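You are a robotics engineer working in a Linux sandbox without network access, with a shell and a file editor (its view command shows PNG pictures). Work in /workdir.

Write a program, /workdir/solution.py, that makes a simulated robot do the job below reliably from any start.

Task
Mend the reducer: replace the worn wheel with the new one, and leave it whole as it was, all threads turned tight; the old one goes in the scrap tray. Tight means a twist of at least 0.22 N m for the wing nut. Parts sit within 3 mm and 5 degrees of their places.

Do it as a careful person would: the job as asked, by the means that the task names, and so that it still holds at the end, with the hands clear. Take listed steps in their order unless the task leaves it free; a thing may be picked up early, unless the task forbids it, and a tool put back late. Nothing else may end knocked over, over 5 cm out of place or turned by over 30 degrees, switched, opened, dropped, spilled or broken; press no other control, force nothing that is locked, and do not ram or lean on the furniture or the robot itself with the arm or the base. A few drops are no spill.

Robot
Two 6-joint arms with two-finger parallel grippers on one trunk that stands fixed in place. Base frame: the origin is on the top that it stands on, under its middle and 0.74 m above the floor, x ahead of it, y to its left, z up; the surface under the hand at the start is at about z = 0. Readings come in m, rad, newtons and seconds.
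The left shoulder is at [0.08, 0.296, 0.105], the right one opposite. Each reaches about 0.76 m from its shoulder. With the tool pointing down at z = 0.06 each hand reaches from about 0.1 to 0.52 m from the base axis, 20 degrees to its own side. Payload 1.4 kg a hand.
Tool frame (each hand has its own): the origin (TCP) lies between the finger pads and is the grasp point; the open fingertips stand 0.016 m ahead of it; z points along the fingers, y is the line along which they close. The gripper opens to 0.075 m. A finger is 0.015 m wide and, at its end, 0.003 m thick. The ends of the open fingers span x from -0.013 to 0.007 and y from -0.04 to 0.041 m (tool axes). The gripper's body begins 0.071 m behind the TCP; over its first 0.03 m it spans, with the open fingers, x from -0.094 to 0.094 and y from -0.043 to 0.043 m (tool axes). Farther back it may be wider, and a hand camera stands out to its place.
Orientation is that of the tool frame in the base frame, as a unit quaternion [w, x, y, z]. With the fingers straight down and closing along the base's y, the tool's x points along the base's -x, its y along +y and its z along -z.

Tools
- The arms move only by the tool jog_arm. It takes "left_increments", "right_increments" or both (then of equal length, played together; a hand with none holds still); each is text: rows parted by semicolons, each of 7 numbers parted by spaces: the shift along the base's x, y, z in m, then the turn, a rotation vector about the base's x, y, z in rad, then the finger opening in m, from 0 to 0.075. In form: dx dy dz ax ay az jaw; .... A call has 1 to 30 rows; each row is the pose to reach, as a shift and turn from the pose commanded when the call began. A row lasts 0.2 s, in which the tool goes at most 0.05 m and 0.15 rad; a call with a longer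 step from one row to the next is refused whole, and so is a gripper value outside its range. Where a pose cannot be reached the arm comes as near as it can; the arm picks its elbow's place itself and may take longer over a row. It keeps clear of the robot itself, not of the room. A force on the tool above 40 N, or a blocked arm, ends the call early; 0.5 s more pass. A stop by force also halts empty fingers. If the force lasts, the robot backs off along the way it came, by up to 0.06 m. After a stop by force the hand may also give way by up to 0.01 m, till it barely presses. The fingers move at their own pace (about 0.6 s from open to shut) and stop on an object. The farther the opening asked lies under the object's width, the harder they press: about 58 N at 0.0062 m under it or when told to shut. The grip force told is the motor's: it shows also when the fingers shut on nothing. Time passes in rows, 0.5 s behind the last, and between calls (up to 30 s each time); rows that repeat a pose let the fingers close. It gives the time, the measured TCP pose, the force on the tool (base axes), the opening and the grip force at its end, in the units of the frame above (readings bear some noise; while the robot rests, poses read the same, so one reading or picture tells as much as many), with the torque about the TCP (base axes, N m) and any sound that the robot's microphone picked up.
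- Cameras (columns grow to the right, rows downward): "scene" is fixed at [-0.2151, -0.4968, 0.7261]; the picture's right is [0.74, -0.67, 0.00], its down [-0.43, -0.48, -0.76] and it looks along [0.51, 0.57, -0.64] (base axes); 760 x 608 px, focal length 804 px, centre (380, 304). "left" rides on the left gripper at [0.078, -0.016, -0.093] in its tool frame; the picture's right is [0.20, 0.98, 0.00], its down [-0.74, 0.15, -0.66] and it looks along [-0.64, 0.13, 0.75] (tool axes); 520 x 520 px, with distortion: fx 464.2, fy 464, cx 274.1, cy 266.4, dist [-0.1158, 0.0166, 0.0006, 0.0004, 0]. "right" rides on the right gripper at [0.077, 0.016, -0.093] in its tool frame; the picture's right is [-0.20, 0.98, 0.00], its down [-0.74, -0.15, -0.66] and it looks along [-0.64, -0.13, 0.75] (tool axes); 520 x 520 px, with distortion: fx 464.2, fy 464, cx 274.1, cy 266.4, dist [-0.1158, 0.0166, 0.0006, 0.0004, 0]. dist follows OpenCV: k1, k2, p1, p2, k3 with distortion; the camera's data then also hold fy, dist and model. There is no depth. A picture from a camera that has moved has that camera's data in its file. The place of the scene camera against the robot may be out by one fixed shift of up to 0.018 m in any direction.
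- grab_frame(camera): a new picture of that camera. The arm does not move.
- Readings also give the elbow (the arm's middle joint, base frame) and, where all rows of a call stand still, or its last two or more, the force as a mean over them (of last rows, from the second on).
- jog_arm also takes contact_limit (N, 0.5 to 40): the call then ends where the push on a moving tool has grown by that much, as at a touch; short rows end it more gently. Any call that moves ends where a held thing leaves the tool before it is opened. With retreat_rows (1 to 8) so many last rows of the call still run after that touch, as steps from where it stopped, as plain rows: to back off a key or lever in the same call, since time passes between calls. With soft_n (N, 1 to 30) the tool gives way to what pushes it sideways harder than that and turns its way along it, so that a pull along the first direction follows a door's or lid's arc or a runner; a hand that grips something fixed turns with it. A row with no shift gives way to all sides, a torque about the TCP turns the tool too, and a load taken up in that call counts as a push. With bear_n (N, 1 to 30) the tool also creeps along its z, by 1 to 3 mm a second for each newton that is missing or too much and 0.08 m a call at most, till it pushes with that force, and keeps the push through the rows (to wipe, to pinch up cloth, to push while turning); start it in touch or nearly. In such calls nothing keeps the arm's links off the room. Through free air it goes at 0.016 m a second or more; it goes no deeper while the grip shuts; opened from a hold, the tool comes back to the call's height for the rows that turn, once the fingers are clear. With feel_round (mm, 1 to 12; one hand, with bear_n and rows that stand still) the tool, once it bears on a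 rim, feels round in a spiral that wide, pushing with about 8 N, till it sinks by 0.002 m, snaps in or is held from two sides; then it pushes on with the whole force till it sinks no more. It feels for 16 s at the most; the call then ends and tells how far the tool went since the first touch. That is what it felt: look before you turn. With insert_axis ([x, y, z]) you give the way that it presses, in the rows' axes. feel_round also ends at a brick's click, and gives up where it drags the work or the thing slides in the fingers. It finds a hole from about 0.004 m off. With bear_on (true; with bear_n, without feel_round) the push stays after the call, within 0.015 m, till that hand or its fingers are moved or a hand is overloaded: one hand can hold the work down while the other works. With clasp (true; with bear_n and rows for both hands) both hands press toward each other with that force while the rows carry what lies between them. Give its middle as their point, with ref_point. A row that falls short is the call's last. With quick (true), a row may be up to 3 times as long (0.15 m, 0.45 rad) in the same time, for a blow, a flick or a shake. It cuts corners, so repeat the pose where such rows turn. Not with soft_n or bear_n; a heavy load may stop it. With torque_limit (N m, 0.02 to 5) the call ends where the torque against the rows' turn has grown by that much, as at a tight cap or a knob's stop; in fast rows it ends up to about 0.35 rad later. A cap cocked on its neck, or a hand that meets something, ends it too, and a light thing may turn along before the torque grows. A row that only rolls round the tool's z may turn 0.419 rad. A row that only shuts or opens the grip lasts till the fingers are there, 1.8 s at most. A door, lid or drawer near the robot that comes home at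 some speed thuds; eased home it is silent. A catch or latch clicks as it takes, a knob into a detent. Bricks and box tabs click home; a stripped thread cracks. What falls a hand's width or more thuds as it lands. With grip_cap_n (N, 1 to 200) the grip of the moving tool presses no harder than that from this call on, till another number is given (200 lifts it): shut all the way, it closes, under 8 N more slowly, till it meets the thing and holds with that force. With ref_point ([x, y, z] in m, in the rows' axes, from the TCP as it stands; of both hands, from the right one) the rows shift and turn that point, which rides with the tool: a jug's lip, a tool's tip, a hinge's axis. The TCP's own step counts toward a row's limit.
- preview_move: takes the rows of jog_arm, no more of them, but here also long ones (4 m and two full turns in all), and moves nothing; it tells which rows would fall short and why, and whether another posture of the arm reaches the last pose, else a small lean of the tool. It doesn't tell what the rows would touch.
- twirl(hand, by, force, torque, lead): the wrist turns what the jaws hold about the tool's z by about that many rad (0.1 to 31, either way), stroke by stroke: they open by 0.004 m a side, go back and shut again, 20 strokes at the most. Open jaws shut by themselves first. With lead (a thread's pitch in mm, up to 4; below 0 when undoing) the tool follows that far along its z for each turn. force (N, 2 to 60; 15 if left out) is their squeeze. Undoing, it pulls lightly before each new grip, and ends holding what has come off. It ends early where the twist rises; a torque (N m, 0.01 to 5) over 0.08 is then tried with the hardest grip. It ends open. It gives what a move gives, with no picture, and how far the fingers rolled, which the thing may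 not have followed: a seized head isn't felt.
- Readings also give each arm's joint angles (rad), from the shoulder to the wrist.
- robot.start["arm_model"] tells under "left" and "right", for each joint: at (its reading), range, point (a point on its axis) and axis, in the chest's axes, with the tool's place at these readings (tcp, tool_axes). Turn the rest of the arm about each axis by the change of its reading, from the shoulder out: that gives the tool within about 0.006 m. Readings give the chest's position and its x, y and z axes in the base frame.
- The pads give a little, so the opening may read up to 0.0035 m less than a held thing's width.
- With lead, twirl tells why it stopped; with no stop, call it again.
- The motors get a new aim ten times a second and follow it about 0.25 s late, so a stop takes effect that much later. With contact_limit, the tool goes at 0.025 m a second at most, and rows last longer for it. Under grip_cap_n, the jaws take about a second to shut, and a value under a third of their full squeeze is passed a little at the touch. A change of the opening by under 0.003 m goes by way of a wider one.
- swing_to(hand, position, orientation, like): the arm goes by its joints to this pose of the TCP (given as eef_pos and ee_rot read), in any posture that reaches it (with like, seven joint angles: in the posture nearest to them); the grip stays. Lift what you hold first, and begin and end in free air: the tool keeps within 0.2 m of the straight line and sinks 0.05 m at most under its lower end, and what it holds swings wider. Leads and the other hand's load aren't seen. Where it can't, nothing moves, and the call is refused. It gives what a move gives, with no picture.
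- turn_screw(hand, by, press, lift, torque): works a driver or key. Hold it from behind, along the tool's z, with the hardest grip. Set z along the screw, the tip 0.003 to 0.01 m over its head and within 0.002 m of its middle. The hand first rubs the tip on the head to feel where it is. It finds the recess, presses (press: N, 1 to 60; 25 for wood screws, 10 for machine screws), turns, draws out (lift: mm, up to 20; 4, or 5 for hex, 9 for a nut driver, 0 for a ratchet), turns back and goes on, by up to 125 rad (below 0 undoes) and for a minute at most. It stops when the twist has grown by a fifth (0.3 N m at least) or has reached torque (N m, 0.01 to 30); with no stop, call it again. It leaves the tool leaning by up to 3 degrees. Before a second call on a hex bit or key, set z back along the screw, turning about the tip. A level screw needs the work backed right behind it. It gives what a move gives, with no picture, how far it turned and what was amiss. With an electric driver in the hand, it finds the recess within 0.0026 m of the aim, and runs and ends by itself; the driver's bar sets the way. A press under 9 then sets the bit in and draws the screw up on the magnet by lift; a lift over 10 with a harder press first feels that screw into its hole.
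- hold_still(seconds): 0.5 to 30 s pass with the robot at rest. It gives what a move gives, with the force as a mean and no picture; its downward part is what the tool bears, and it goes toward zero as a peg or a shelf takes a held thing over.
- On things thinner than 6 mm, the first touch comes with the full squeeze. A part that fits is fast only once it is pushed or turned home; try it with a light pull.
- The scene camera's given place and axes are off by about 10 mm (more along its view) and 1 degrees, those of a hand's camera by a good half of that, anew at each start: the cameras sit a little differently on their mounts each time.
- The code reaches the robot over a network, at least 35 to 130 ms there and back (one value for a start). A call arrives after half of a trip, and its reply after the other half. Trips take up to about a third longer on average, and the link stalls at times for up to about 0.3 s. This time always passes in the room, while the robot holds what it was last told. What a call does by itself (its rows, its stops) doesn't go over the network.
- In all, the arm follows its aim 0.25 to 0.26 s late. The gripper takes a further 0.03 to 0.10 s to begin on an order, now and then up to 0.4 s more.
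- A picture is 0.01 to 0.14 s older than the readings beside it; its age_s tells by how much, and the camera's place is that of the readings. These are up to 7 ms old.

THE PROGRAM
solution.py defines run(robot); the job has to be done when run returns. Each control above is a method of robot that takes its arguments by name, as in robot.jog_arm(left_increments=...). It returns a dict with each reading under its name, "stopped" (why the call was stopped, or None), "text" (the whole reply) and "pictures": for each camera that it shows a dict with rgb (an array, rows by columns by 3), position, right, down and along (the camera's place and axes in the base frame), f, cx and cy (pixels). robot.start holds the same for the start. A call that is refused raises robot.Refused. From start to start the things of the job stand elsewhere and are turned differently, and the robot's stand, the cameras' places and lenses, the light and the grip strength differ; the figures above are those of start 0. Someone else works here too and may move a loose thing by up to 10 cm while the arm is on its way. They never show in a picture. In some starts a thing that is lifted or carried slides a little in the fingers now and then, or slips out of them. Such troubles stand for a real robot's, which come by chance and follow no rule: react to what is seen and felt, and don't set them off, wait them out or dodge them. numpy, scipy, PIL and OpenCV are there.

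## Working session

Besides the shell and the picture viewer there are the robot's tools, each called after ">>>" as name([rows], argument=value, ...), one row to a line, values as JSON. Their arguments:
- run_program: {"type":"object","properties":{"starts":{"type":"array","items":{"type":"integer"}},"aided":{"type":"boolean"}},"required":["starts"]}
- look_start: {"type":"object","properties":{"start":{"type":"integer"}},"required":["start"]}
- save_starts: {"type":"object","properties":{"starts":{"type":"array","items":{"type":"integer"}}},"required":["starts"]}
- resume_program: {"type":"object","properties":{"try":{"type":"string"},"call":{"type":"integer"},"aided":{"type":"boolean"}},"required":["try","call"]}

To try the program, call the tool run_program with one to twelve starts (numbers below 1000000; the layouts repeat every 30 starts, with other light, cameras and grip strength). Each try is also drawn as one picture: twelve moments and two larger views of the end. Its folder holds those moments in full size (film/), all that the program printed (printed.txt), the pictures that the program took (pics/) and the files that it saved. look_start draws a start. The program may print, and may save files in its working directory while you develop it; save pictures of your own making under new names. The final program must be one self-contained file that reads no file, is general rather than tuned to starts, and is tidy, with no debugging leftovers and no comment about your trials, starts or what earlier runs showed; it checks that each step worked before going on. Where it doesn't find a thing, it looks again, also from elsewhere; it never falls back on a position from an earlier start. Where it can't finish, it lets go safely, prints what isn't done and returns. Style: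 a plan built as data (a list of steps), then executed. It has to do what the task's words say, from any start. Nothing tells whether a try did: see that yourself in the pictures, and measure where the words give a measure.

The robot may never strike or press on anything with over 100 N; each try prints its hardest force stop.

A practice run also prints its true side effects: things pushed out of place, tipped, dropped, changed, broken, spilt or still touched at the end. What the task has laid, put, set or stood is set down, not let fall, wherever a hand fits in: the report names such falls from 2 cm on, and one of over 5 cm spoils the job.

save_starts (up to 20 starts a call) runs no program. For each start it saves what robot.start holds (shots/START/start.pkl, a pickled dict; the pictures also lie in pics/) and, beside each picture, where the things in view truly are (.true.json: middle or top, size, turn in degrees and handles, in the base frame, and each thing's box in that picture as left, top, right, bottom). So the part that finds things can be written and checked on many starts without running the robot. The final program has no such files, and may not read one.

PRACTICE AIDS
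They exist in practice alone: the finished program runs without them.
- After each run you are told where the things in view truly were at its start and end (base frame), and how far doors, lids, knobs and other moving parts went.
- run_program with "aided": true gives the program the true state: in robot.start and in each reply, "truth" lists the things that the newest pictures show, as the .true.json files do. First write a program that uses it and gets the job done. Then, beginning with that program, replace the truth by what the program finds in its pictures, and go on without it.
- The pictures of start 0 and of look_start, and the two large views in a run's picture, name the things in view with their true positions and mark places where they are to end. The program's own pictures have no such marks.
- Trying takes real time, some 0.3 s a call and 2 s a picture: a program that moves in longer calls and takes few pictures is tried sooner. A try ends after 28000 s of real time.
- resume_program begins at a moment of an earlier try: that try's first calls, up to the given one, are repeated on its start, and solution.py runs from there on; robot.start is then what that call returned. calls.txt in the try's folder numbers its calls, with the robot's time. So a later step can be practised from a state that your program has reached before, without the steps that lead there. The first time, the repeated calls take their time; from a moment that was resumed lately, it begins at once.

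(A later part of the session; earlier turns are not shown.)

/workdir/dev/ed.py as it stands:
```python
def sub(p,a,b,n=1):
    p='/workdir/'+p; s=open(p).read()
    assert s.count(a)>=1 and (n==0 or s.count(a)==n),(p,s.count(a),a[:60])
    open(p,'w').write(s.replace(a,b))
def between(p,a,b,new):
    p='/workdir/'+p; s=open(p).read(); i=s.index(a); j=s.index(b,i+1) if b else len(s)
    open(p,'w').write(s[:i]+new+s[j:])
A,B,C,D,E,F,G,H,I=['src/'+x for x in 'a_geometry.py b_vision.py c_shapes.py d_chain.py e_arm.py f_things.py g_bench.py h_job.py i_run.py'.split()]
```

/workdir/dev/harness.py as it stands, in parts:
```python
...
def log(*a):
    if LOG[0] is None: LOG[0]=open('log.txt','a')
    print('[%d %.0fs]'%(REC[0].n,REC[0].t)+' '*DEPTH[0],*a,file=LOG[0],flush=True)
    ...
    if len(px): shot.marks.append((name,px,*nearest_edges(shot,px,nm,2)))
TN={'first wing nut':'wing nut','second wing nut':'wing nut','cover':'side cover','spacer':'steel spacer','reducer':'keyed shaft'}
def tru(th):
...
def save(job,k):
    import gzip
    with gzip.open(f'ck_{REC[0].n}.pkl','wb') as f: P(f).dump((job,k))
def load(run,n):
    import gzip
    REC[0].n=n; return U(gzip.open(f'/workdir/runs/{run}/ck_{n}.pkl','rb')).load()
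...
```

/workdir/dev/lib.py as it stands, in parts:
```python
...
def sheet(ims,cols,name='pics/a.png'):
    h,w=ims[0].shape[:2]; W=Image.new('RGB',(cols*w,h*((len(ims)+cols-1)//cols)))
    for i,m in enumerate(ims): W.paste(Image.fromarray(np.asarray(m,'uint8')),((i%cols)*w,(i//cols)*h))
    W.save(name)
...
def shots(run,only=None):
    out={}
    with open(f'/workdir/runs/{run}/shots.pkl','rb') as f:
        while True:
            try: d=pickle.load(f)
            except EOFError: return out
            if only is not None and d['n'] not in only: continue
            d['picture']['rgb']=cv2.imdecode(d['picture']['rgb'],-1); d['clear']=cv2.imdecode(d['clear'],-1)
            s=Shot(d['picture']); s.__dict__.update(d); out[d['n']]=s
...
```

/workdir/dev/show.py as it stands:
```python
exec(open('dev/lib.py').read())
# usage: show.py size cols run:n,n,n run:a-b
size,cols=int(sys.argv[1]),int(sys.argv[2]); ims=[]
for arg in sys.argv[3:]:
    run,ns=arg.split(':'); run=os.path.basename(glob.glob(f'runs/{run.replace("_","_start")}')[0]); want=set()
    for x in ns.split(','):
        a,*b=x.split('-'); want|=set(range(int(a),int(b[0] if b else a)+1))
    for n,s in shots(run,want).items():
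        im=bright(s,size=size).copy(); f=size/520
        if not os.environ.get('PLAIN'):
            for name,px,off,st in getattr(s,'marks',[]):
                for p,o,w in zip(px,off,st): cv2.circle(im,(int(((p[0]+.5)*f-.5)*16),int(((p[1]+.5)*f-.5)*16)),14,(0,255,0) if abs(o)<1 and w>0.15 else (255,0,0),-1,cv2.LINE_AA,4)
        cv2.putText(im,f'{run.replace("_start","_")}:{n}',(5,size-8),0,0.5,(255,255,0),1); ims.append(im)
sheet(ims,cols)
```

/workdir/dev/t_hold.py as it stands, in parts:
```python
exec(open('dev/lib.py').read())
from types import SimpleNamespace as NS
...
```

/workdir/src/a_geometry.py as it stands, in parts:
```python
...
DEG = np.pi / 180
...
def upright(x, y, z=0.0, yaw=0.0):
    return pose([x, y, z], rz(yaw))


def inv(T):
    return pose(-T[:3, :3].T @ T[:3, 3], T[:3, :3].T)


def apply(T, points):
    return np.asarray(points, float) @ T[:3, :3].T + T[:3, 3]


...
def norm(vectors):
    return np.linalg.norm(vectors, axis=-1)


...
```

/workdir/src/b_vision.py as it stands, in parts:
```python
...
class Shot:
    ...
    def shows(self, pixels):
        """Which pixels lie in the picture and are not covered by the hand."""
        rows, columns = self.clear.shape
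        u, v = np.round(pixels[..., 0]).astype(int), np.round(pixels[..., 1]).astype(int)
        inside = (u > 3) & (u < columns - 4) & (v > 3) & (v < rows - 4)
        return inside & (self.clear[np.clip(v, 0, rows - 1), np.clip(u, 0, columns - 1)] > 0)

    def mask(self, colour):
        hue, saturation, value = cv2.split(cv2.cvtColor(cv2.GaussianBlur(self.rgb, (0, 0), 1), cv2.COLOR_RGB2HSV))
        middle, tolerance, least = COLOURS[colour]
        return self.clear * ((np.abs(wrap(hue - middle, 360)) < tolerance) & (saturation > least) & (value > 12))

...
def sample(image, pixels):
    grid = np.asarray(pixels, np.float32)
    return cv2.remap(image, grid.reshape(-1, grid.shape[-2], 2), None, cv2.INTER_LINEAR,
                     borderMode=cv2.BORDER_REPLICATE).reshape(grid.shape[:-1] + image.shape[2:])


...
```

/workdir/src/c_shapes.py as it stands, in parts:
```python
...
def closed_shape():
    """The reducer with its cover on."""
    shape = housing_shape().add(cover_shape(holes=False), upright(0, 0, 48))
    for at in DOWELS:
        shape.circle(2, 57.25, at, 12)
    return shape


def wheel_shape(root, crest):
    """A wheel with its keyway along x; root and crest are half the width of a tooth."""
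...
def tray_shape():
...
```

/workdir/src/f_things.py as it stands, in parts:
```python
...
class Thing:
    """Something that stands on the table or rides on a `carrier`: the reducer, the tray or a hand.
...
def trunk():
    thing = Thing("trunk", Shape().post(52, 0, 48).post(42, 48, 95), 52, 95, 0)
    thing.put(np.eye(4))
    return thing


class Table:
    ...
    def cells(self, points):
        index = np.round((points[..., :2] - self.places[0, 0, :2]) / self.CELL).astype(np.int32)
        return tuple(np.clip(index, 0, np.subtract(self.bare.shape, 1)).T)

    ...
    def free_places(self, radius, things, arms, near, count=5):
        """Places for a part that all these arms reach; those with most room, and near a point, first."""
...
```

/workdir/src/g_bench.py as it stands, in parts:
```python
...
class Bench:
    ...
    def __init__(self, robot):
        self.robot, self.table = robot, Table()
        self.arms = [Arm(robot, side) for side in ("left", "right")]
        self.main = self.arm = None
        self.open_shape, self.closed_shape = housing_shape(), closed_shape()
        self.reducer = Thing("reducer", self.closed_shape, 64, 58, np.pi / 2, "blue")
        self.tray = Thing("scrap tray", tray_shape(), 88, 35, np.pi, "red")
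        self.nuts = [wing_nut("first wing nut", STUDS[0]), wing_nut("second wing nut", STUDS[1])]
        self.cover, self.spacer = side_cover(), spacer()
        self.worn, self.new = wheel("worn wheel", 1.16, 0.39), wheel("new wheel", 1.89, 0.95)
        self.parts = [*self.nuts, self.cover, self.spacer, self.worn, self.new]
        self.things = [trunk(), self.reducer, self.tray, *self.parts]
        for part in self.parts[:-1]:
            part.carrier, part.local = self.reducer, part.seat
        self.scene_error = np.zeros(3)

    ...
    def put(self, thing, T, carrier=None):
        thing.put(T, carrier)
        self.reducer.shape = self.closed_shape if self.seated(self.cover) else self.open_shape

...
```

View /workdir/pics/a.png

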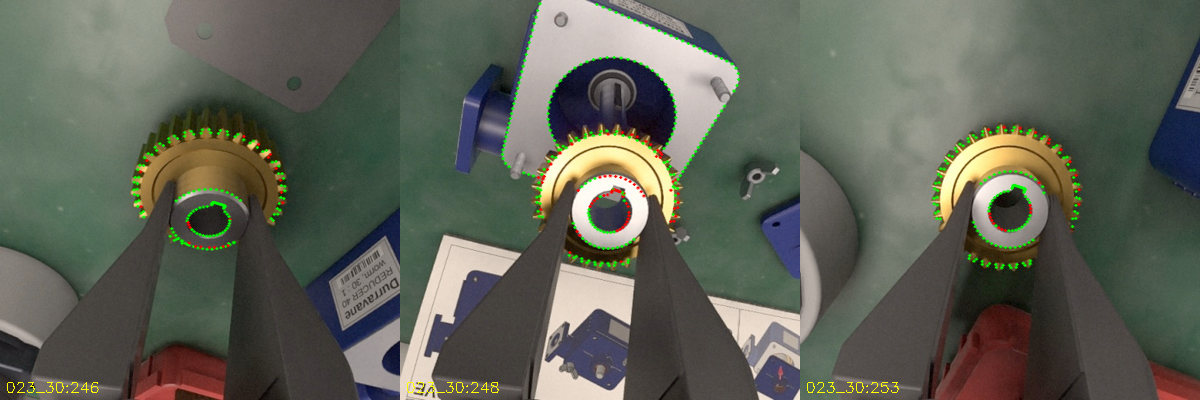

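```bash
cd /workdir && cat > dev/tr.py <<'E'
exec(open('dev/lib.py').read())
# usage: tr.py run names... : prints changes of the true poses
run=os.path.basename(glob.glob(f'runs/{sys.argv[1].replace("_","_start")}')[0]); last={}
with open(f'runs/{run}/shots.pkl','rb') as f:
    while True:
        try: d=pickle.load(f)
        except EOFError: break
        for t in d['truth'] or []:
            if 'centre' in t and any(a in t['name'] for a in sys.argv[2:]):
                v=(tuple(np.round(np.array(t['centre'])*1000).astype(int).tolist()),t['yaw'],t['tilt'])
                if last.get(t['name'])!=v: print(d['n'],t['name'],v); last[t['name']]=v
E
python3 dev/tr.py 023_30 shaft housing leaflet sheet | head -70; python3 -c "
import json
for t in json.load(open('/workdir/shots/11/pics/000_scene.true.json')): print(t)" | cut -c1-330
```

```text
3 keyed shaft ((220, 150, 47), -180.0, 0)
3 reducer housing ((227, 140, 36), -90.0, 0)
3 leaflet ((490, 270, 133), -88.0, 0)
77 reducer housing ((227, 141, 36), -90.0, 0)
204 leaflet ((492, 272, 133), -88.0, 0)
248 keyed shaft ((222, 151, 48), -180.0, 3)
253 keyed shaft ((220, 150, 47), -180.0, 0)
315 leaflet ((494, 273, 133), -88.0, 0)
496 reducer housing ((227, 140, 36), -90.0, 0)
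530 keyed shaft ((220, 150, 47), 180.0, 0)
time_s
things
```

```bash
cd /workdir && python3 - <<'E'
import json,glob,collections
import numpy as np
names=collections.defaultdict(list)
for k in range(30):
    seen={}
    for f in glob.glob(f'shots/{k}/pics/*.true.json'):
        for t in json.load(open(f))['things']:
            seen[t['name']]=t
    for n,t in seen.items(): names[n].append((k,t))
for n,l in names.items():
    t=l[0][1]; print(n,len(l),{k:v for k,v in t.items() if k not in('name','box')})
for n in ['leaflet','new wheel','scrap tray']:
    print(n,' '.join('%d:(%d,%d,%s)'%(k,t['centre'][0]*1000,t['centre'][1]*1000,int(t['yaw'])) for k,t in names[n]))
E
```

```text
keyed shaft 30 {'centre': [0.22, 0.15, 0.047], 'size': [0.022, 0.022, 0.086], 'yaw': -180.0, 'tilt': 0, 'foot_top_z': [0.004, 0.09]}
new wheel 29 {'centre': [0.069, 0.161, 0.016], 'size': [0.062, 0.062, 0.032], 'yaw': 97.0, 'tilt': 0, 'foot_top_z': [0.0, 0.032]}
side cover 30 {'centre': [0.22, 0.15, 0.061], 'size': [0.104, 0.104, 0.026], 'yaw': -90.0, 'tilt': 0, 'foot_top_z': [0.048, 0.074]}
wing nut 30 {'centre': [0.26, 0.11, 0.069], 'size': [0.036, 0.014, 0.022], 'yaw': -90.0, 'tilt': 0, 'foot_top_z': [0.058, 0.08]}
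scrap tray 30 {'centre': [0.194, -0.069, 0.018], 'size': [0.13, 0.16, 0.035], 'yaw': 83.0, 'tilt': 0, 'foot_top_z': [0.0, 0.035]}
leaflet 30 {'centre': [0.49, 0.27, 0.133], 'size': [0.42, 0.193, 0.265], 'yaw': -88.0, 'tilt': 0, 'foot_top_z': [0.0, 0.265]}
reducer housing 30 {'centre': [0.227, 0.14, 0.036], 'size': [0.133, 0.118, 0.071], 'yaw': -90.0, 'tilt': 0, 'foot_top_z': [0.0, 0.071]}
leaflet 0:(490,270,-88) 1:(518,91,-95) 2:(432,109,-91) 3:(456,88,-87) 4:(462,-235,-89) 5:(512,-98,-101) 6:(518,33,-85) 7:(473,246,-104) 8:(544,-83,-93) 9:(503,209,-104) 10:(465,170,-100) 11:(406,234,-100) 12:(432,176,-89) 13:(473,137,-81) 14:(451,134,-91) 15:(539,143,-88) 16:(491,252,-74) 17:(514,-207,-86) 18:(545,126,-88) 19:(505,205,-91) 20:(542,185,-94) 21:(532,30,-97) 22:(496,150,-84) 23:(551,84,-92) 24:(431,116,-89) 25:(527,208,-84) 26:(483,147,-80) 27:(545,107,-91) 28:(509,115,-82) 29:(488,201,-91)
new wheel 0:(69,161,97) 1:(57,-101,-148) 2:(108,-20,-165) 3:(247,10,159) 4:(51,-132,-146) 5:(108,109,20) 6:(92,-121,174) 7:(85,90,47) 8:(318,-2,-90) 9:(98,160,131) 10:(199,12,126) 11:(141,10,-69) 12:(256,-17,-101) 13:(256,-101,32) 14:(78,-78,-171) 15:(344,152,9) 16:(282,0,49) 17:(162,-23,53) 18:(200,-91,124) 19:(335,-15,113) 20:(251,-71,-124) 21:(344,147,28) 22:(277,-136,131) 23:(63,155,44) 24:(141,-3,110) 25:(286,-18,18) 27:(190,298,60) 28:(305,-27,-1) 29:(310,-26,51)
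scrap tray 0:(194,-69,83) 1:(203,-211,-95) 2:(281,-206,-91) 3:(225,-121,-98) 4:(114,-508,-87) 5:(256,-239,-19) 6:(221,-252,-92) 7:(203,-103,-73) 8:(189,-511,-103) 9:(177,-79,141) 10:(336,-199,-123) 11:(289,-135,-74) 12:(226,-175,-95) 13:(309,-249,-89) 14:(247,-281,-61) 15:(174,-99,100) 16:(311,-201,-91) 17:(185,-517,-123) 18:(304,-261,-82) 19:(337,-194,-105) 20:(216,-239,-78) 21:(167,-137,-112) 22:(235,-310,-59) 23:(254,-185,46) 24:(214,-205,-106) 25:(278,-195,-116) 26:(259,-210,-63) 27:(311,-212,-53) 28:(320,-201,-81) 29:(357,-187,-61)
```

```bash
cd /workdir && python3 - <<'E'
from PIL import Image
ks=[11,3,0,8,26,5]
W=Image.new('RGB',(3*570,2*456))
for i,k in enumerate(ks): W.paste(Image.open(f'shots/{k}/pics/000_scene.png').resize((570,456)),((i%3)*570,(i//3)*456))
W.save('pics/a.png')
E
```

```text
(no output)
```

View /workdir/pics/a.png

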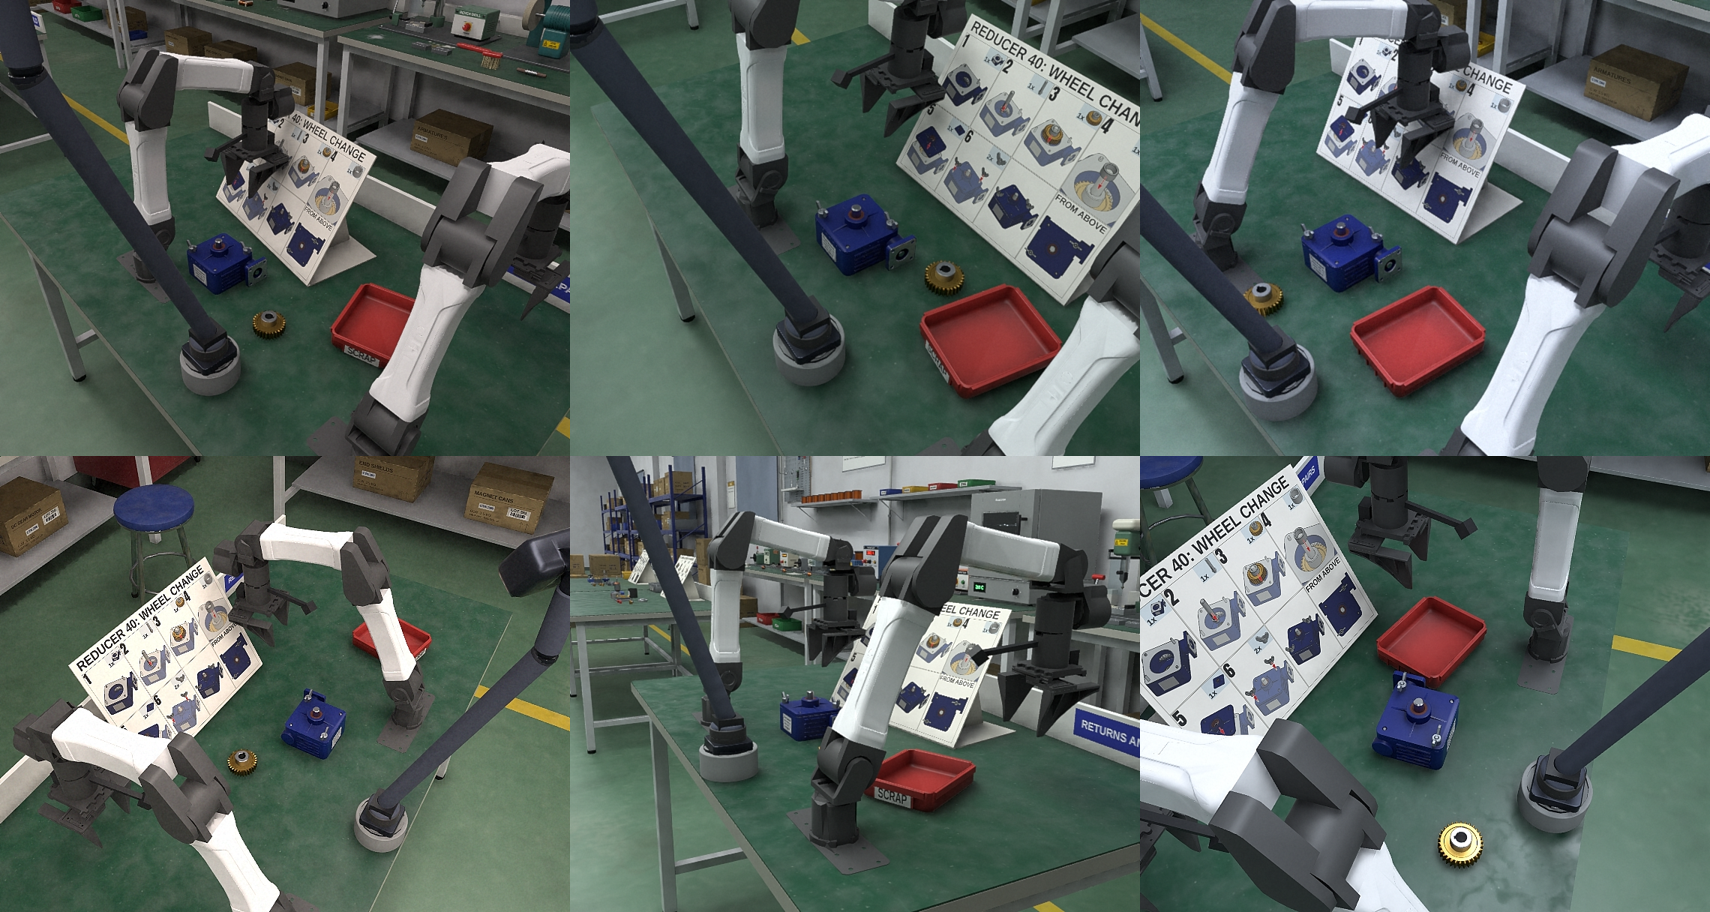

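```bash
cd /workdir && cat > dev/moved.py <<'E'
import glob,pickle,sys,os,re,numpy as np
# usage: moved.py run : things that moved while they were not the step's part
for d in sorted(glob.glob(f'runs/{sys.argv[1].replace("_","_start")}*')):
    if not os.path.exists(d+'/shots.pkl'): continue
    steps=[(int(m[1]),m[2]) for m in re.finditer(r'\[(\d+) \S+ +===== \d+ (.*)',open(d+'/log.txt').read())]
    last={}; out=[]
    with open(d+'/shots.pkl','rb') as f:
        while True:
            try: s=pickle.load(f)
            except EOFError: break
            for t in s['truth'] or []:
                if 'centre' not in t or t['name'] not in('new wheel','scrap tray','leaflet','reducer housing','side cover','steel spacer','worn wheel'): continue
                v=np.r_[np.array(t['centre'])*1000,t['yaw']]; n=t['name']
                if n in last:
                    k,u=last[n]; names=[b for i,(a,b) in enumerate(steps) if a<=s['n'] and (i+1==len(steps) or steps[i+1][0]>=k)]
                    key={'side cover':'cover','steel spacer':'spacer'}.get(n,n if 'wheel' in n else '#')
                    e=v-u; e[3]=(e[3]+180)%360-180
                    if not any(key in b for b in names) and (np.abs(e[:3]).max()>1.5 or abs(e[3])>1.5 and 'spacer' not in n): out.append(f'{n} {k}-{s["n"]} {e.round(0).astype(int).tolist()}')
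                last[n]=(s['n'],v)
    print(d,'; '.join(out))
E
python3 dev/moved.py 023; grep -E 'spin|=====|on_peg' runs/023_start35/log.txt | sed -n '/===== 13/,$p' | cut -c1-170
```

```text
runs/023_start30 leaflet 200-204 [2, 2, 0, 0]; leaflet 302-315 [2, 1, 0, 0]
runs/023_start31 
runs/023_start32 leaflet 256-259 [4, 3, 0, 0]
runs/023_start33 
runs/023_start35 
runs/023_start41 
runs/023_start43 
runs/023_start44 
runs/023_start52 
runs/023_start53 new wheel 580-595 [-2, -1, 0, -2]; side cover 580-595 [-1, -1, 0, -2]; reducer housing 580-595 [-2, -1, 0, -2]
runs/023_start56 
[499 659s] ===== 13 tighten the first wing nut
[501 662s] on_peg True sc 0.83/0.84/0.55 n120 first wing nut [182.   -9.   63.8] y69.3 l0.0 TRUE [180 -10 64] y69.0 l0
[514 689s] spin  by -12.57 M 0.10 w 12.8 first wing nut [181.6  -8.8  61.8] y69.4 l0.0
[515 689s] on_peg True sc 0.81/0.81/0.42 n73 first wing nut [182.4  -8.8  62.2] y72.9 l0.0 TRUE [180 -10 62] y73.0 l0
[520 710s] spin  by -12.57 M 0.08 w 12.8 first wing nut [182.4  -8.8  59.8] y69.0 l0.0
[521 710s] on_peg True sc 0.78/0.44/0.71 n62 first wing nut [182.8  -8.8  60.1] y78.4 l0.0 TRUE [180 -10 60] y78.0 l0
[524 721s] spin  by -5.43 M 0.07 w 12.8 first wing nut [182.8  -8.8  58.9] y117.8 l0.0
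[525 721s] on_peg True sc 0.75/0.76/0.35 n58 first wing nut [183.   -8.8  59.1] y129.2 l0.0 TRUE [180 -10 59] y130.0 l0
[526 722s] spin  by -0.50 M 0.06 w 12.8 first wing nut [183.   -8.8  58.8] y89.0 l0.0
[527 723s] spin  by -0.50 M 0.07 w 12.8 first wing nut [183.   -8.8  58.7] y60.4 l0.0
[528 724s] spin  by -0.50 M 0.05 w 12.8 first wing nut [183.   -8.8  58.7] y31.8 l0.0
[529 725s] spin  by -0.50 M 0.09 w 12.8 first wing nut [183.   -8.8  58.6] y3.1 l0.0
[531 729s] spin  by -0.50 M 0.04 w 12.9 first wing nut [183.   -8.8  58.5] y-25.5 l0.0
[532 730s] spin  by -0.50 M 0.09 w 12.9 first wing nut [183.   -8.8  58.4] y-54.2 l0.0
[533 731s] spin  by -0.50 M 0.08 w 12.9 first wing nut [183.   -8.8  58.3] y-82.8 l0.0
[534 732s] spin  by -0.50 M 0.06 w 12.9 first wing nut [183.   -8.8  58.3] y-111.5 l0.0
[535 733s] spin  by -0.50 M 0.10 w 12.9 first wing nut [183.   -8.8  58.2] y-140.1 l0.0
[536 734s] spin  by -0.50 M 0.07 w 12.9 first wing nut [183.   -8.8  58.1] y-168.8 l0.0
[537 735s] spin  by -0.50 M 0.05 w 12.9 first wing nut [183.   -8.8  58. ] y162.6 l0.0
[539 740s] spin  by -0.50 M 0.07 w 12.8 first wing nut [183.   -8.8  58. ] y133.9 l0.0
[540 741s] spin  by -0.50 M 0.09 w 12.8 first wing nut [183.   -8.8  58. ] y105.3 l0.0
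[541 742s] spin  by -0.50 M 0.05 w 12.8 first wing nut [183.   -8.8  58. ] y76.6 l0.0
[542 743s] spin  by -0.50 M 0.14 w 12.8 first wing nut [183.   -8.8  58. ] y48.0 l0.0
[543 744s] spin  by -0.50 M 0.37 w 12.8 first wing nut [183.   -8.8  58. ] y19.3 l0.0
[544 744s] spin  by -0.25 M 0.56 w 12.8 first wing nut [183.   -8.8  58. ] y5.0 l0.0
[547 749s] on_peg True sc 0.84/0.83/0.84 n116 first wing nut [182.8  -8.5  57.7] y26.9 l0.0 TRUE [180 -10 58] y27.0 l0
[547 749s] ===== 14 put on the second wing nut
[574 772s]  on_peg True sc 0.81/0.81/0.81 n120 second wing nut [261.7 -89.4  63.8] y39.5 l0.0 TRUE [260 -90 64] y-140.0 l0
[574 772s] ===== 15 tighten the second wing nut
[576 775s] on_peg True sc 0.79/0.79/0.79 n120 second wing nut [261.6 -89.2  63.8] y39.7 l0.0 TRUE [260 -90 64] y-140.0 l0
[592 806s] spin  by -12.57 M 0.09 w 12.8 second wing nut [261.6 -89.1  61.8] y39.8 l0.0
[593 806s] on_peg True sc 0.82/0.81/0.39 n74 second wing nut [262.  -89.6  61.9] y44.4 l0.0 TRUE [260 -90 62] y-136.0 l0
[598 827s] spin  by -12.57 M 0.06 w 12.8 second wing nut [262.  -89.6  59.8] y39.6 l0.0
[599 827s] on_peg True sc 0.81/0.81/0.46 n58 second wing nut [262.2 -90.   59.9] y50.5 l0.0 TRUE [260 -90 60] y-130.0 l0
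[602 838s] spin  by -5.58 M 0.07 w 12.8 second wing nut [262.2 -90.   58.9] y79.7 l0.0
[603 838s] on_peg True sc 0.75/0.74/0.38 n53 second wing nut [262.2 -90.1  59.4] y92.7 l0.0 TRUE [260 -90 59] y-86.0 l0
[604 839s] spin  by -0.50 M 0.08 w 12.8 second wing nut [262.2 -90.1  58.8] y51.0 l0.0
[605 840s] spin  by -0.50 M 0.07 w 12.8 second wing nut [262.2 -90.1  58.7] y22.3 l0.0
[606 841s] spin  by -0.50 M 0.05 w 12.6 second wing nut [262.2 -90.1  58.7] y-6.3 l0.0
[607 842s] spin  by -0.50 M 0.11 w 12.6 second wing nut [262.2 -90.1  58.6] y-35.0 l0.0
[609 846s] spin  by -0.50 M 0.06 w 12.6 second wing nut [262.2 -90.1  58.5] y-63.6 l0.0
[610 847s] spin  by -0.50 M 0.07 w 12.6 second wing nut [262.2 -90.1  58.4] y-92.2 l0.0
[611 848s] spin  by -0.50 M 0.09 w 12.6 second wing nut [262.2 -90.1  58.3] y-120.9 l0.0
[612 849s] spin  by -0.50 M 0.06 w 12.6 second wing nut [262.2 -90.1  58.3] y-149.5 l0.0
[613 850s] spin  by -0.50 M 0.08 w 12.6 second wing nut [262.2 -90.1  58.2] y-178.2 l0.0
[614 851s] spin  by -0.50 M 0.07 w 12.6 second wing nut [262.2 -90.1  58.1] y153.2 l0.0
[616 856s] spin  by -0.50 M 0.06 w 12.6 second wing nut [262.2 -90.1  58. ] y124.5 l0.0
[617 857s] spin  by -0.50 M 0.06 w 12.6 second wing nut [262.2 -90.1  58. ] y95.9 l0.0
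[618 858s] spin  by -0.50 M 0.06 w 12.6 second wing nut [262.2 -90.1  58. ] y67.2 l0.0
[619 858s] spin  by -0.50 M 0.05 w 12.6 second wing nut [262.2 -90.1  58. ] y38.6 l0.0
[620 860s] spin  by -0.50 M 0.22 w 12.6 second wing nut [262.2 -90.1  58. ] y9.9 l0.0
[621 860s] spin  by -0.46 M 0.48 w 12.6 second wing nut [262.2 -90.1  58. ] y-16.3 l0.0
[622 861s] spin  by -0.10 M 0.51 w 12.8 second wing nut [262.2 -90.1  58. ] y-21.9 l0.0
[623 862s] spin  by -0.08 M 0.59 w 12.8 second wing nut [262.2 -90.1  58. ] y-26.5 l0.0
[626 866s] on_peg True sc 0.83/0.83/0.83 n120 second wing nut [262.1 -89.8  58.2] y-4.5 l0.0 TRUE [260 -90 58] y176.0 l0
[626 866s] ===== 16 take the hand away
```

```bash
cd /workdir && cat > dev/slides.py <<'E'
import glob,sys,re,os
for d in sorted(glob.glob(f'runs/{sys.argv[1].replace("_","_start")}*')):
    if not os.path.exists(d+'/log.txt'): continue
    prev=None; k=0
    for l in open(d+'/log.txt'):
        if re.search(r'\] +take .*\.\.\.',l): prev=None; k+=1; j=0
        m=re.search(r'\[(\d+) .*check_hold .*local \[([^\]]*)\] rot \[([^\]]*)\] ([a-z ]+) \[',l)
        if m:
            v=[float(x) for x in m[2].split()]+[float(x) for x in m[3].split()]; j+=1
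            hold=33.5 if 'wheel' in m[4] else 26.5 if 'cover' in m[4] else 16.3
            p=prev or [0,0,hold,0,0]
            if abs(v[0]-p[0])>2.2 or abs(v[2]-p[2])>2 or abs(v[3]-p[3])>3: print(d[5:],m[1],'take',k,'look',j,m[4],v,'was',p,l.split('TRUE')[-1].strip()[-30:] if 'TRUE' in l else '')
            prev=v
E
python3 dev/slides.py 02; for s in 30 31 32 44 52 53 56; do echo -n "$s: "; grep -E 'spin|on_peg True.*nut|=====' runs/023_start$s/log.txt | sed -n '/===== 13/,$p' | grep -B2 -A1 '===== 1[3456]' | grep -oE 'M [0-9.]+|TRUE.*' | tr '\n' ';'; echo; done
```

```text
022_start15 103 take 1 look 1 first wing nut [-0.1, 0.2, 13.7, 0.3, -0.3] was [0, 0, 16.3, 0, 0] [259 110 73] y66.0 l0
022_start15 224 take 5 look 1 worn wheel [-0.2, -0.0, 36.0, 0.4, 0.1] was [0, 0, 33.5, 0, 0] [221 149 90] y-180.0 l0
022_start15 251 take 6 look 1 new wheel [0.1, 0.0, 37.3, 0.2, -0.2] was [0, 0, 33.5, 0, 0] [344 154 8] y9.0 l1
022_start22 101 take 1 look 1 first wing nut [0.5, -0.0, 19.3, -0.1, 0.1] was [0, 0, 16.3, 0, 0] [260 10 74] y53.0 l0
022_start22 223 take 5 look 1 worn wheel [-0.7, 0.1, 36.8, 0.6, -0.1] was [0, 0, 33.5, 0, 0] [221 49 91] y-180.0 l0
022_start22 243 take 6 look 1 worn wheel [-0.1, -0.0, 35.7, 0.6, 0.1] was [0, 0, 33.5, 0, 0] [116 -44 8] y160.0 l0
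022_start22 261 take 7 look 1 worn wheel [-0.6, -0.0, 36.5, 0.6, 0.1] was [0, 0, 33.5, 0, 0] [116 -44 8] y160.0 l0
023_start30 248 take 6 look 2 new wheel [-14.3, 1.2, 36.8, 22.2, -1.6] was [-0.8, -0.1, 33.4, 0.2, 0.3] [225 151 82] y-180.0 l26
023_start30 253 take 6 look 3 new wheel [-11.9, 0.0, 33.3, 25.0, 0.0] was [-14.3, 1.2, 36.8, 22.2, -1.6] [110 67 10] y91.0 l4
023_start30 333 take 9 look 1 spacer [-1.6, -0.0, 18.6, 0.2, 0.1] was [0, 0, 16.3, 0, 0] [340 180 9] y-71.0 l0
023_start53 219 take 3 look 2 cover [-0.1, 0.1, 29.3, 0.4, -0.2] was [-0.7, 0.0, 25.5, 0.2, -0.0] [289 275 8] y-56.0 l1
023_start53 355 take 9 look 2 new wheel [-0.9, -0.2, 38.2, 1.3, 0.2] was [-0.8, -0.2, 32.9, 0.2, 0.2] [218 52 93] y-178.0 l1
023_start56 249 take 5 look 2 worn wheel [1.7, 0.0, 36.0, 3.4, -0.1] was [-0.1, 0.0, 33.4, 0.4, -0.0] [118 -17 3] y138.0 l3
30: TRUE [180 190 64] y130.0 l0;M 0.57;TRUE [180 190 58] y87.0 l0;TRUE [260 110 64] y-50.0 l0;TRUE [260 110 64] y-50.0 l0;M 0.59;TRUE [260 110 58] y-97.0 l0;
31: TRUE [180 90 64] y120.0 l0;M 0.56;TRUE [180 90 58] y77.0 l0;TRUE [260 10 64] y130.0 l0;TRUE [260 10 64] y130.0 l0;M 0.56;TRUE [260 10 58] y88.0 l0;
32: TRUE [180 190 64] y140.0 l0;M 0.55;TRUE [180 190 58] y95.0 l0;TRUE [260 110 64] y-40.0 l0;TRUE [260 110 64] y-40.0 l0;M 0.57;TRUE [260 110 58] y-82.0 l0;
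44: TRUE [180 90 64] y120.0 l0;M 0.56;TRUE [180 90 58] y82.0 l0;TRUE [260 10 64] y130.0 l0;TRUE [260 10 64] y130.0 l0;M 0.55;TRUE [260 10 58] y91.0 l0;
52: TRUE [180 90 64] y120.0 l0;M 0.56;TRUE [180 90 58] y73.0 l0;TRUE [260 10 64] y130.0 l0;TRUE [260 10 64] y130.0 l0;M 0.57;TRUE [260 10 58] y92.0 l0;
53: TRUE [180 90 64] y120.0 l0;M 0.57;TRUE [180 90 58] y82.0 l0;TRUE [260 10 64] y-60.0 l0;TRUE [260 10 64] y-60.0 l0;M 0.97;TRUE [257 8 58] y-111.0 l0;
56: TRUE [180 190 64] y140.0 l0;M 0.59;TRUE [180 190 58] y97.0 l0;TRUE [260 110 64] y-39.0 l0;TRUE [260 110 64] y-39.0 l0;M 0.55;TRUE [260 110 58] y-78.0 l0;
```

```bash
cd /workdir && grep -E '^\[(58[0-9]|59[0-9]) ' runs/023_start53/log.txt | cut -c1-170; sed -n '575,597p' runs/023_start53/calls.txt | tr '\n' ';'; python3 dev/show.py 400 3 023_53:574,580,595
```

```text
[580 787s] sight True sc 0.84 n98 reducer [221.4  53.4   0. ] y-0.1 l0.0 TRUE [220 50 4] y-177.0 l0
[580 787s] on_peg True sc 0.67/0.67/0.52 n79 second wing nut [261.3  13.3  59. ] y14.6 l0.0 TRUE [260 10 59] y-166.0 l0
[581 789s] spin  by -0.50 M 0.06 w 12.7 second wing nut [261.3  13.3  58.8] y-30.6 l0.0
[582 790s] spin  by -0.50 M 0.08 w 12.7 second wing nut [261.3  13.3  58.7] y-59.3 l0.0
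[583 791s] spin  by -0.50 M 0.09 w 12.7 second wing nut [261.3  13.3  58.7] y-87.9 l0.0
[584 792s] spin  by -0.50 M 0.10 w 12.7 second wing nut [261.3  13.3  58.6] y-116.6 l0.0
[585 792s] spin  by -0.50 M 0.09 w 12.7 second wing nut [261.3  13.3  58.5] y-145.2 l0.0
[587 797s] spin  by -0.50 M 0.06 w 12.7 second wing nut [261.3  13.3  58.4] y-173.9 l0.0
[588 798s] spin  by -0.50 M 0.10 w 12.7 second wing nut [261.3  13.3  58.3] y157.5 l0.0
[589 799s] spin  by -0.50 M 0.08 w 12.7 second wing nut [261.3  13.3  58.3] y128.8 l0.0
[590 800s] spin  by -0.50 M 0.17 w 12.7 second wing nut [261.3  13.3  58.2] y100.2 l0.0
[591 801s] spin  by -0.50 M 0.20 w 12.7 second wing nut [261.3  13.3  58.1] y71.5 l0.0
[592 802s] spin  by -0.49 M 0.97 w 13.3 second wing nut [261.3  13.3  58. ] y43.7 l0.0
[594 807s] travel  left hand [257.   15.8  99.9] y-55.3 l0.3 w 75.0 calls 1
[595 807s] sight True sc 0.79 n108 reducer [221.4  53.3   0. ] y-0.9 l0.0 TRUE [218 49 4] y-179.0 l0
[595 807s] on_peg True sc 0.79/0.79/0.79 n122 second wing nut [260.8  12.7  58.2] y69.7 l0.0 TRUE [257 8 58] y-111.0 l0
[595 807s] ===== 16 take the hand away
[596 812s] travel  left hand [229.1 345.9 142.5] y15.0 l0.5 w 75.0 calls 1
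575 771.5 s grab_frame;576 773.2 s jog_arm;577 778.2 s jog_arm;578 783.4 s jog_arm;579 787.2 s jog_arm;580 787.3 s grab_frame;581 788.6 s jog_arm;582 789.6 s jog_arm;583 790.6 s jog_arm;584 791.5 s jog_arm;585 792.5 s jog_arm;586 793.3 s jog_arm;587 797.1 s jog_arm;588 798.0 s jog_arm;589 799.0 s jog_arm;590 800.0 s jog_arm;591 801.1 s jog_arm;592 802.0 s jog_arm;593 804.0 s jog_arm;594 806.6 s jog_arm;595 806.7 s grab_frame;596 812.0 s jog_arm;
```

View /workdir/pics/a.png

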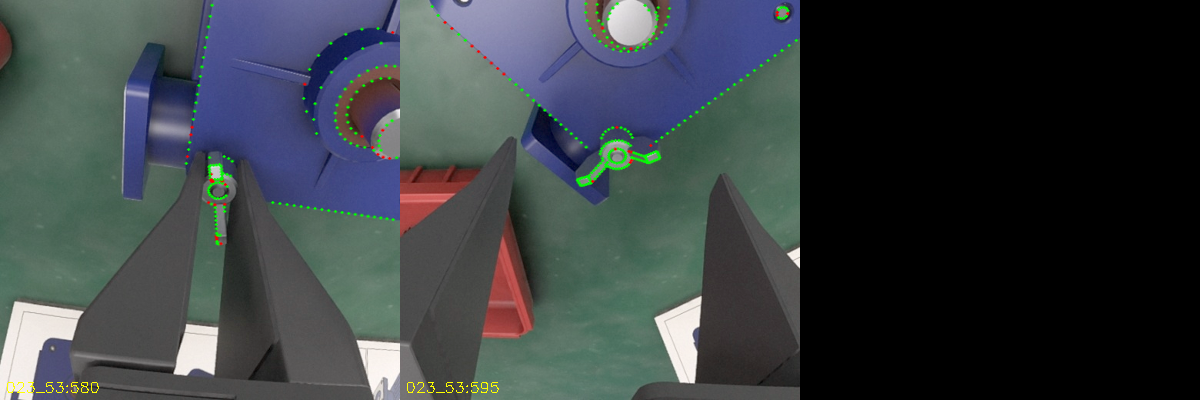

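```bash
cd /workdir && cat > /tmp/e.py <<'E'
exec(open('/workdir/dev/ed.py').read())
between(F,'class Table:','    def cells(','''def disc(radius):
    return cv2.getStructuringElement(cv2.MORPH_ELLIPSE, (2 * radius + 1, 2 * radius + 1))


class Table:
    """A map of the table: the cells that have been `viewed`, and those in which its `bare` top showed."""

    CELL = 4

    def __init__(self):
        self.places = np.mgrid[-80:640:self.CELL, -720:720:self.CELL, 0:1][..., 0].transpose(1, 2, 0).astype(float)
        self.viewed, self.bare = np.zeros((2, *self.places.shape[:2]), bool)

    def note(self, shot):
        """Enter a picture; gives the cells that are covered in it."""
        pixels = shot.pixels(self.places)
        viewed = shot.shows(pixels) & (apply(inv(shot.camera), self.places)[..., 2] > 10)
        bare = viewed & (sample(cv2.erode(shot.mask("green"), disc(2)), pixels) > 0)
        self.bare |= bare
        self.viewed |= viewed & (norm(self.places - shot.camera[:3, 3]) < 520)
        return viewed & ~bare

''')
between(F,'    def heights(','    def free_places(','''    def heights(self, things, margin):
        """How high the things reach in each cell, each made wider by `margin`.  Whatever else
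        covers a wide patch is taken to lean back steeply, as the leaflet on its stand does."""
        heights = np.zeros(self.bare.shape, np.float32)
        bodies = [apply(thing.at, body) for thing in things for body in thing.shape.bodies]
        for body in sorted(bodies, key=lambda body: body[:, 2].max()):
            hull = cv2.convexHull(np.column_stack(self.cells(body)[::-1]).astype(np.int32))
            cv2.fillConvexPoly(heights, hull, body[:, 2].max())
        strange = (self.viewed & ~self.bare & (cv2.dilate(heights, disc(4)) == 0)).astype(np.uint8)
        depth = self.CELL * np.cumsum(cv2.morphologyEx(strange, cv2.MORPH_OPEN, disc(12)), 0, np.float32)
        return cv2.dilate(np.maximum(heights, 2 * depth), disc(round(margin / self.CELL)))

''')
E
python3 /tmp/e.py; cat > dev/t_map.py <<'E'
exec(open('dev/lib.py').read())
ims=[]
for arg in sys.argv[1:]:
    run,upto=arg.split(':'); run=run.replace('_','_start'); S=shots(run,set(range(int(upto))))
    log=open(f'runs/{run}/log.txt').read(); n0=int(re.search(r'\[(\d+) \S+ ===== 1 ',log)[1])-11
    tb=Table()
    for n,s in S.items():
        if n>n0: tb.note(s)
    th=[trunk()]
    for name,shape in(('reducer',closed_shape()),('scrap tray',tray_shape()),('new wheel',wheel_shape(1,1))):
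        if s.things[name] is not None: t=Thing(name,shape,1,1,1); t.put(s.things[name]); th.append(t)
    h=tb.heights(th,0)
    im=np.dstack([np.clip(h*1.5+60*(h>0),0,255),tb.bare*140,(tb.viewed&~tb.bare)*160]).astype('uint8').copy()
    L=next(t for s in S.values() for t in s.truth or [] if t['name']=='leaflet')
    P=apply(upright(*np.array(L['centre'][:2])*1000,0,L['yaw']*DEG),[(-210,-96,0),(210,-96,0),(210,96,0),(-210,96,0)])
    cv2.polylines(im,[np.column_stack(tb.cells(P)[::-1]).astype(np.int32)],True,(255,255,255))
    ims.append(cv2.resize(im[::-1,::-1],None,fx=1.4,fy=1.4,interpolation=cv2.INTER_NEAREST))
sheet(ims,3)
E
python3 dev/t_map.py 023_30:58 023_31:62 023_32:62 023_35:146 023_41:62 023_44:62 023_52:58 023_53:99 023_56:62
```

```text
(no output)
```

View /workdir/pics/a.png

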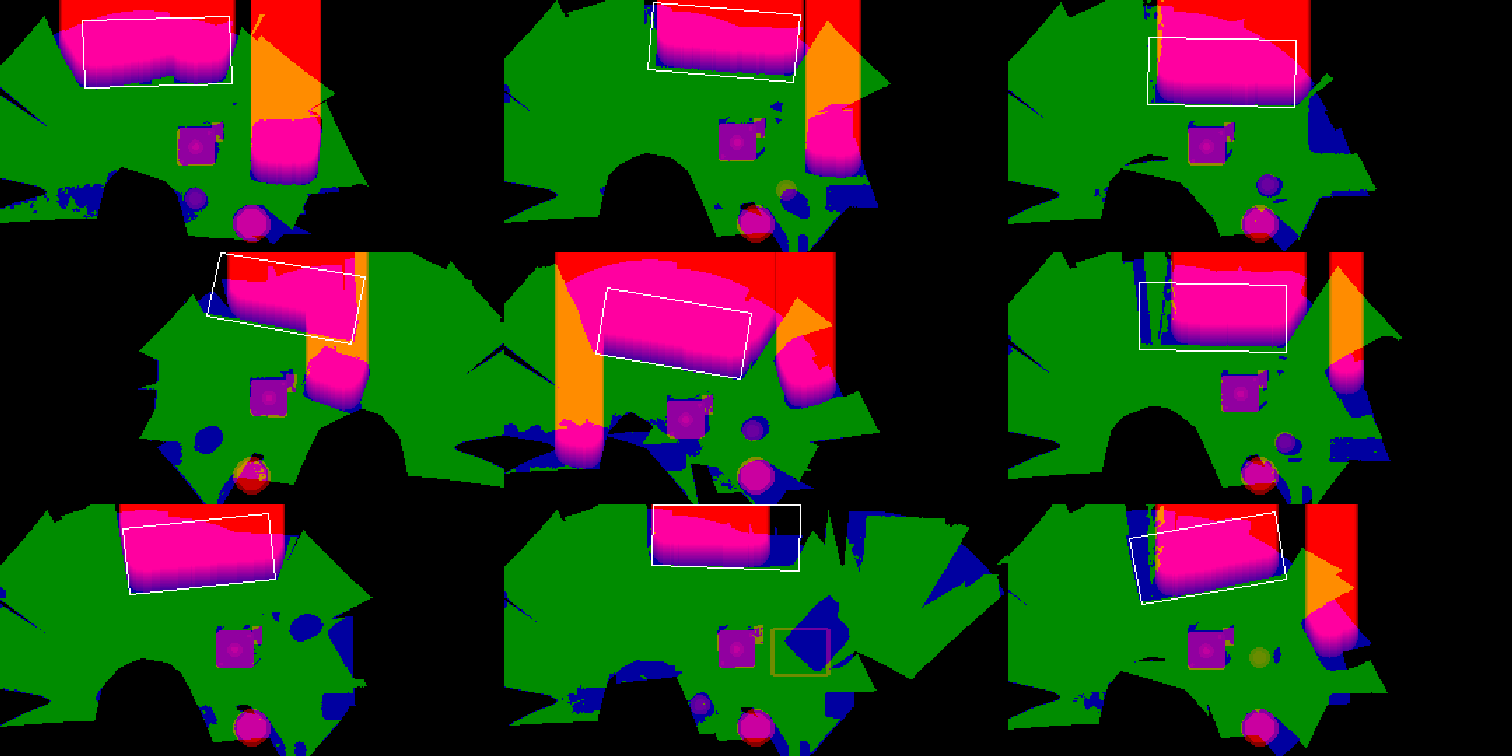

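```bash
cd /workdir && grep -hE 'recognise.*new wheel' runs/023_start56/log.txt | head -3; PLAIN=1 python3 dev/show.py 330 5 023_41:50,52,58 023_44:54,56 023_56:52,54,56,58,60
```

```text
[60 71s]  recognise True sc 0.79/0.65/0.65 n200 new wheel [201.5 -68.6   1.1] y-84.1 l0.0 TRUE [201 -71 0] y-85.0 l0
[62 73s]  recognise True sc 0.87/0.87/0.63 n218 new wheel [201.  -68.3   1.6] y-84.1 l0.0 TRUE [201 -71 0] y-85.0 l0
[277 413s]  recognise True sc 0.87/0.87/0.64 n216 new wheel [201.8 -67.7   1.5] y-83.9 l0.0 TRUE [201 -71 0] y-85.0 l0
```

View /workdir/pics/a.png

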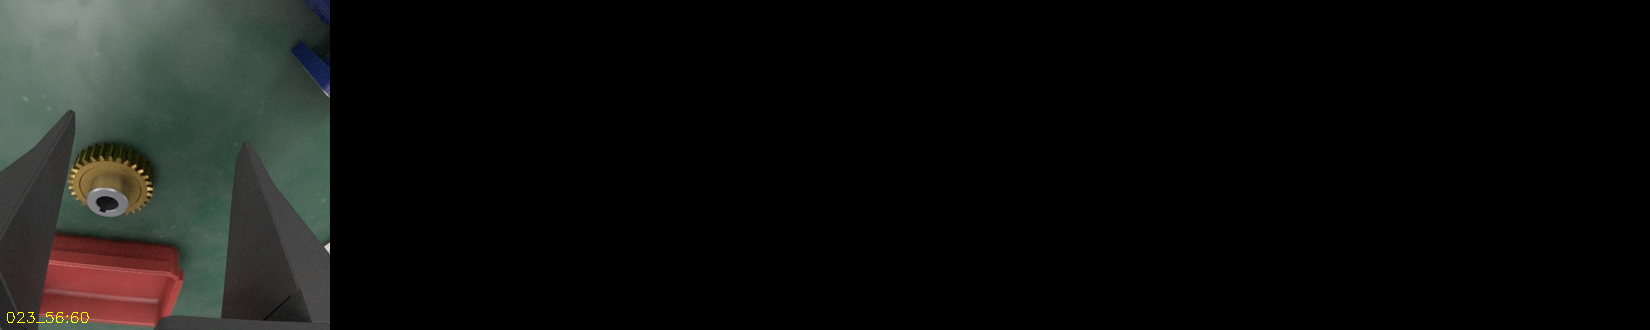

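```bash
cd /workdir && cat > /tmp/t.py <<'E'
exec(open('dev/lib.py').read())
ims=[]
for run,ns in(('023_start41',range(44,60)),('023_start44',range(44,60)),('023_start56',range(44,60))):
    S=shots(run,set(ns))
    for n,s in list(S.items())[-7:]:
        im=s.picture['rgb'].copy(); m=cv2.erode(s.mask('green'),disc(2))
        cv2.drawContours(im,cv2.findContours(m,cv2.RETR_LIST,cv2.CHAIN_APPROX_NONE)[0],-1,(255,0,255),2)
        im=cv2.resize(im,(240,240),interpolation=cv2.INTER_AREA); cv2.putText(im,f'{run[-2:]}:{n}',(5,232),0,0.5,(255,255,0),1); ims.append(im)
sheet(ims,7)
E
python3 /tmp/t.py; grep -E '^\[(4[4-9]|5[0-9]) ' runs/023_start56/log.txt | cut -c1-150
```

```text
[44 53s]  travel  left hand [240.4 172.3 128.8] y-128.6 l0.2 w 74.9 calls 1
[45 53s]  sight True sc 0.85/0.85/0.85 n224 reducer [224.5 150.3   0. ] y-0.2 l0.0 TRUE [220 150 4] y-180.0 l0
[45 53s]  orient  sc 0.64/0.41/0.64/0.41 n407 reducer [224.5 150.3   0. ] y-0.2 l0.0 TRUE [220 150 4] y-180.0 l0
[45 53s] calibrate  left err [-0.1  0.3 -0.1 -0.7  1.1 -2.4] [ 0.   0.  -0.4] [ 0.5 -0.1  0. ]
[45 53s] ===== 1 map the table
[46 58s] travel  left hand [137.8 457.6 145.9] y62.8 l0.5 w 74.9 calls 1
[47 58s] sight False sc 0.00/0.00/0.00 n0 reducer [224.5 150.3   0. ] y-0.2 l0.0 TRUE [220 150 4] y-180.0 l0
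[48 60s] travel  left hand [201.6 399.1 144.2] y34.9 l0.3 w 74.9 calls 1
[49 60s] sight False sc 0.00/0.00/0.00 n0 reducer [224.5 150.3   0. ] y-0.2 l0.0 TRUE [220 150 4] y-180.0 l0
[50 62s] travel  left hand [232.5 314.6 144.3] y5.7 l0.3 w 74.9 calls 1
[51 62s] sight False sc 0.57/0.51/0.51 n16 reducer [224.5 150.3   0. ] y-0.2 l0.0 TRUE [220 150 4] y-180.0 l0
[52 64s] travel  left hand [220.3 229.1 144.6] y-23.3 l0.1 w 74.9 calls 1
[53 64s] sight True sc 0.89/0.88/0.88 n155 reducer [222.7 151.1   0. ] y0.0 l0.0 TRUE [220 150 4] y-180.0 l0
[54 66s] travel  left hand [169.1 162.9 146.4] y-51.5 l0.3 w 74.9 calls 1
[55 66s] sight True sc 0.86/0.86/0.86 n274 reducer [221.3 151.5   0. ] y0.1 l0.0 TRUE [220 150 4] y-180.0 l0
[56 68s] travel  left hand [ 97.5 129.4 145.9] y-77.8 l0.4 w 74.9 calls 1
[57 68s] sight True sc 0.96/0.96/0.96 n140 reducer [219.4 152.8   0. ] y0.3 l0.0 TRUE [220 150 4] y-180.0 l0
[57 68s] ===== 2 find the new wheel
[57 68s] find new wheel ...
[59 71s]  travel  left hand [187.4  18.6  76.5] y-65.2 l0.1 w 74.9 calls 1
```

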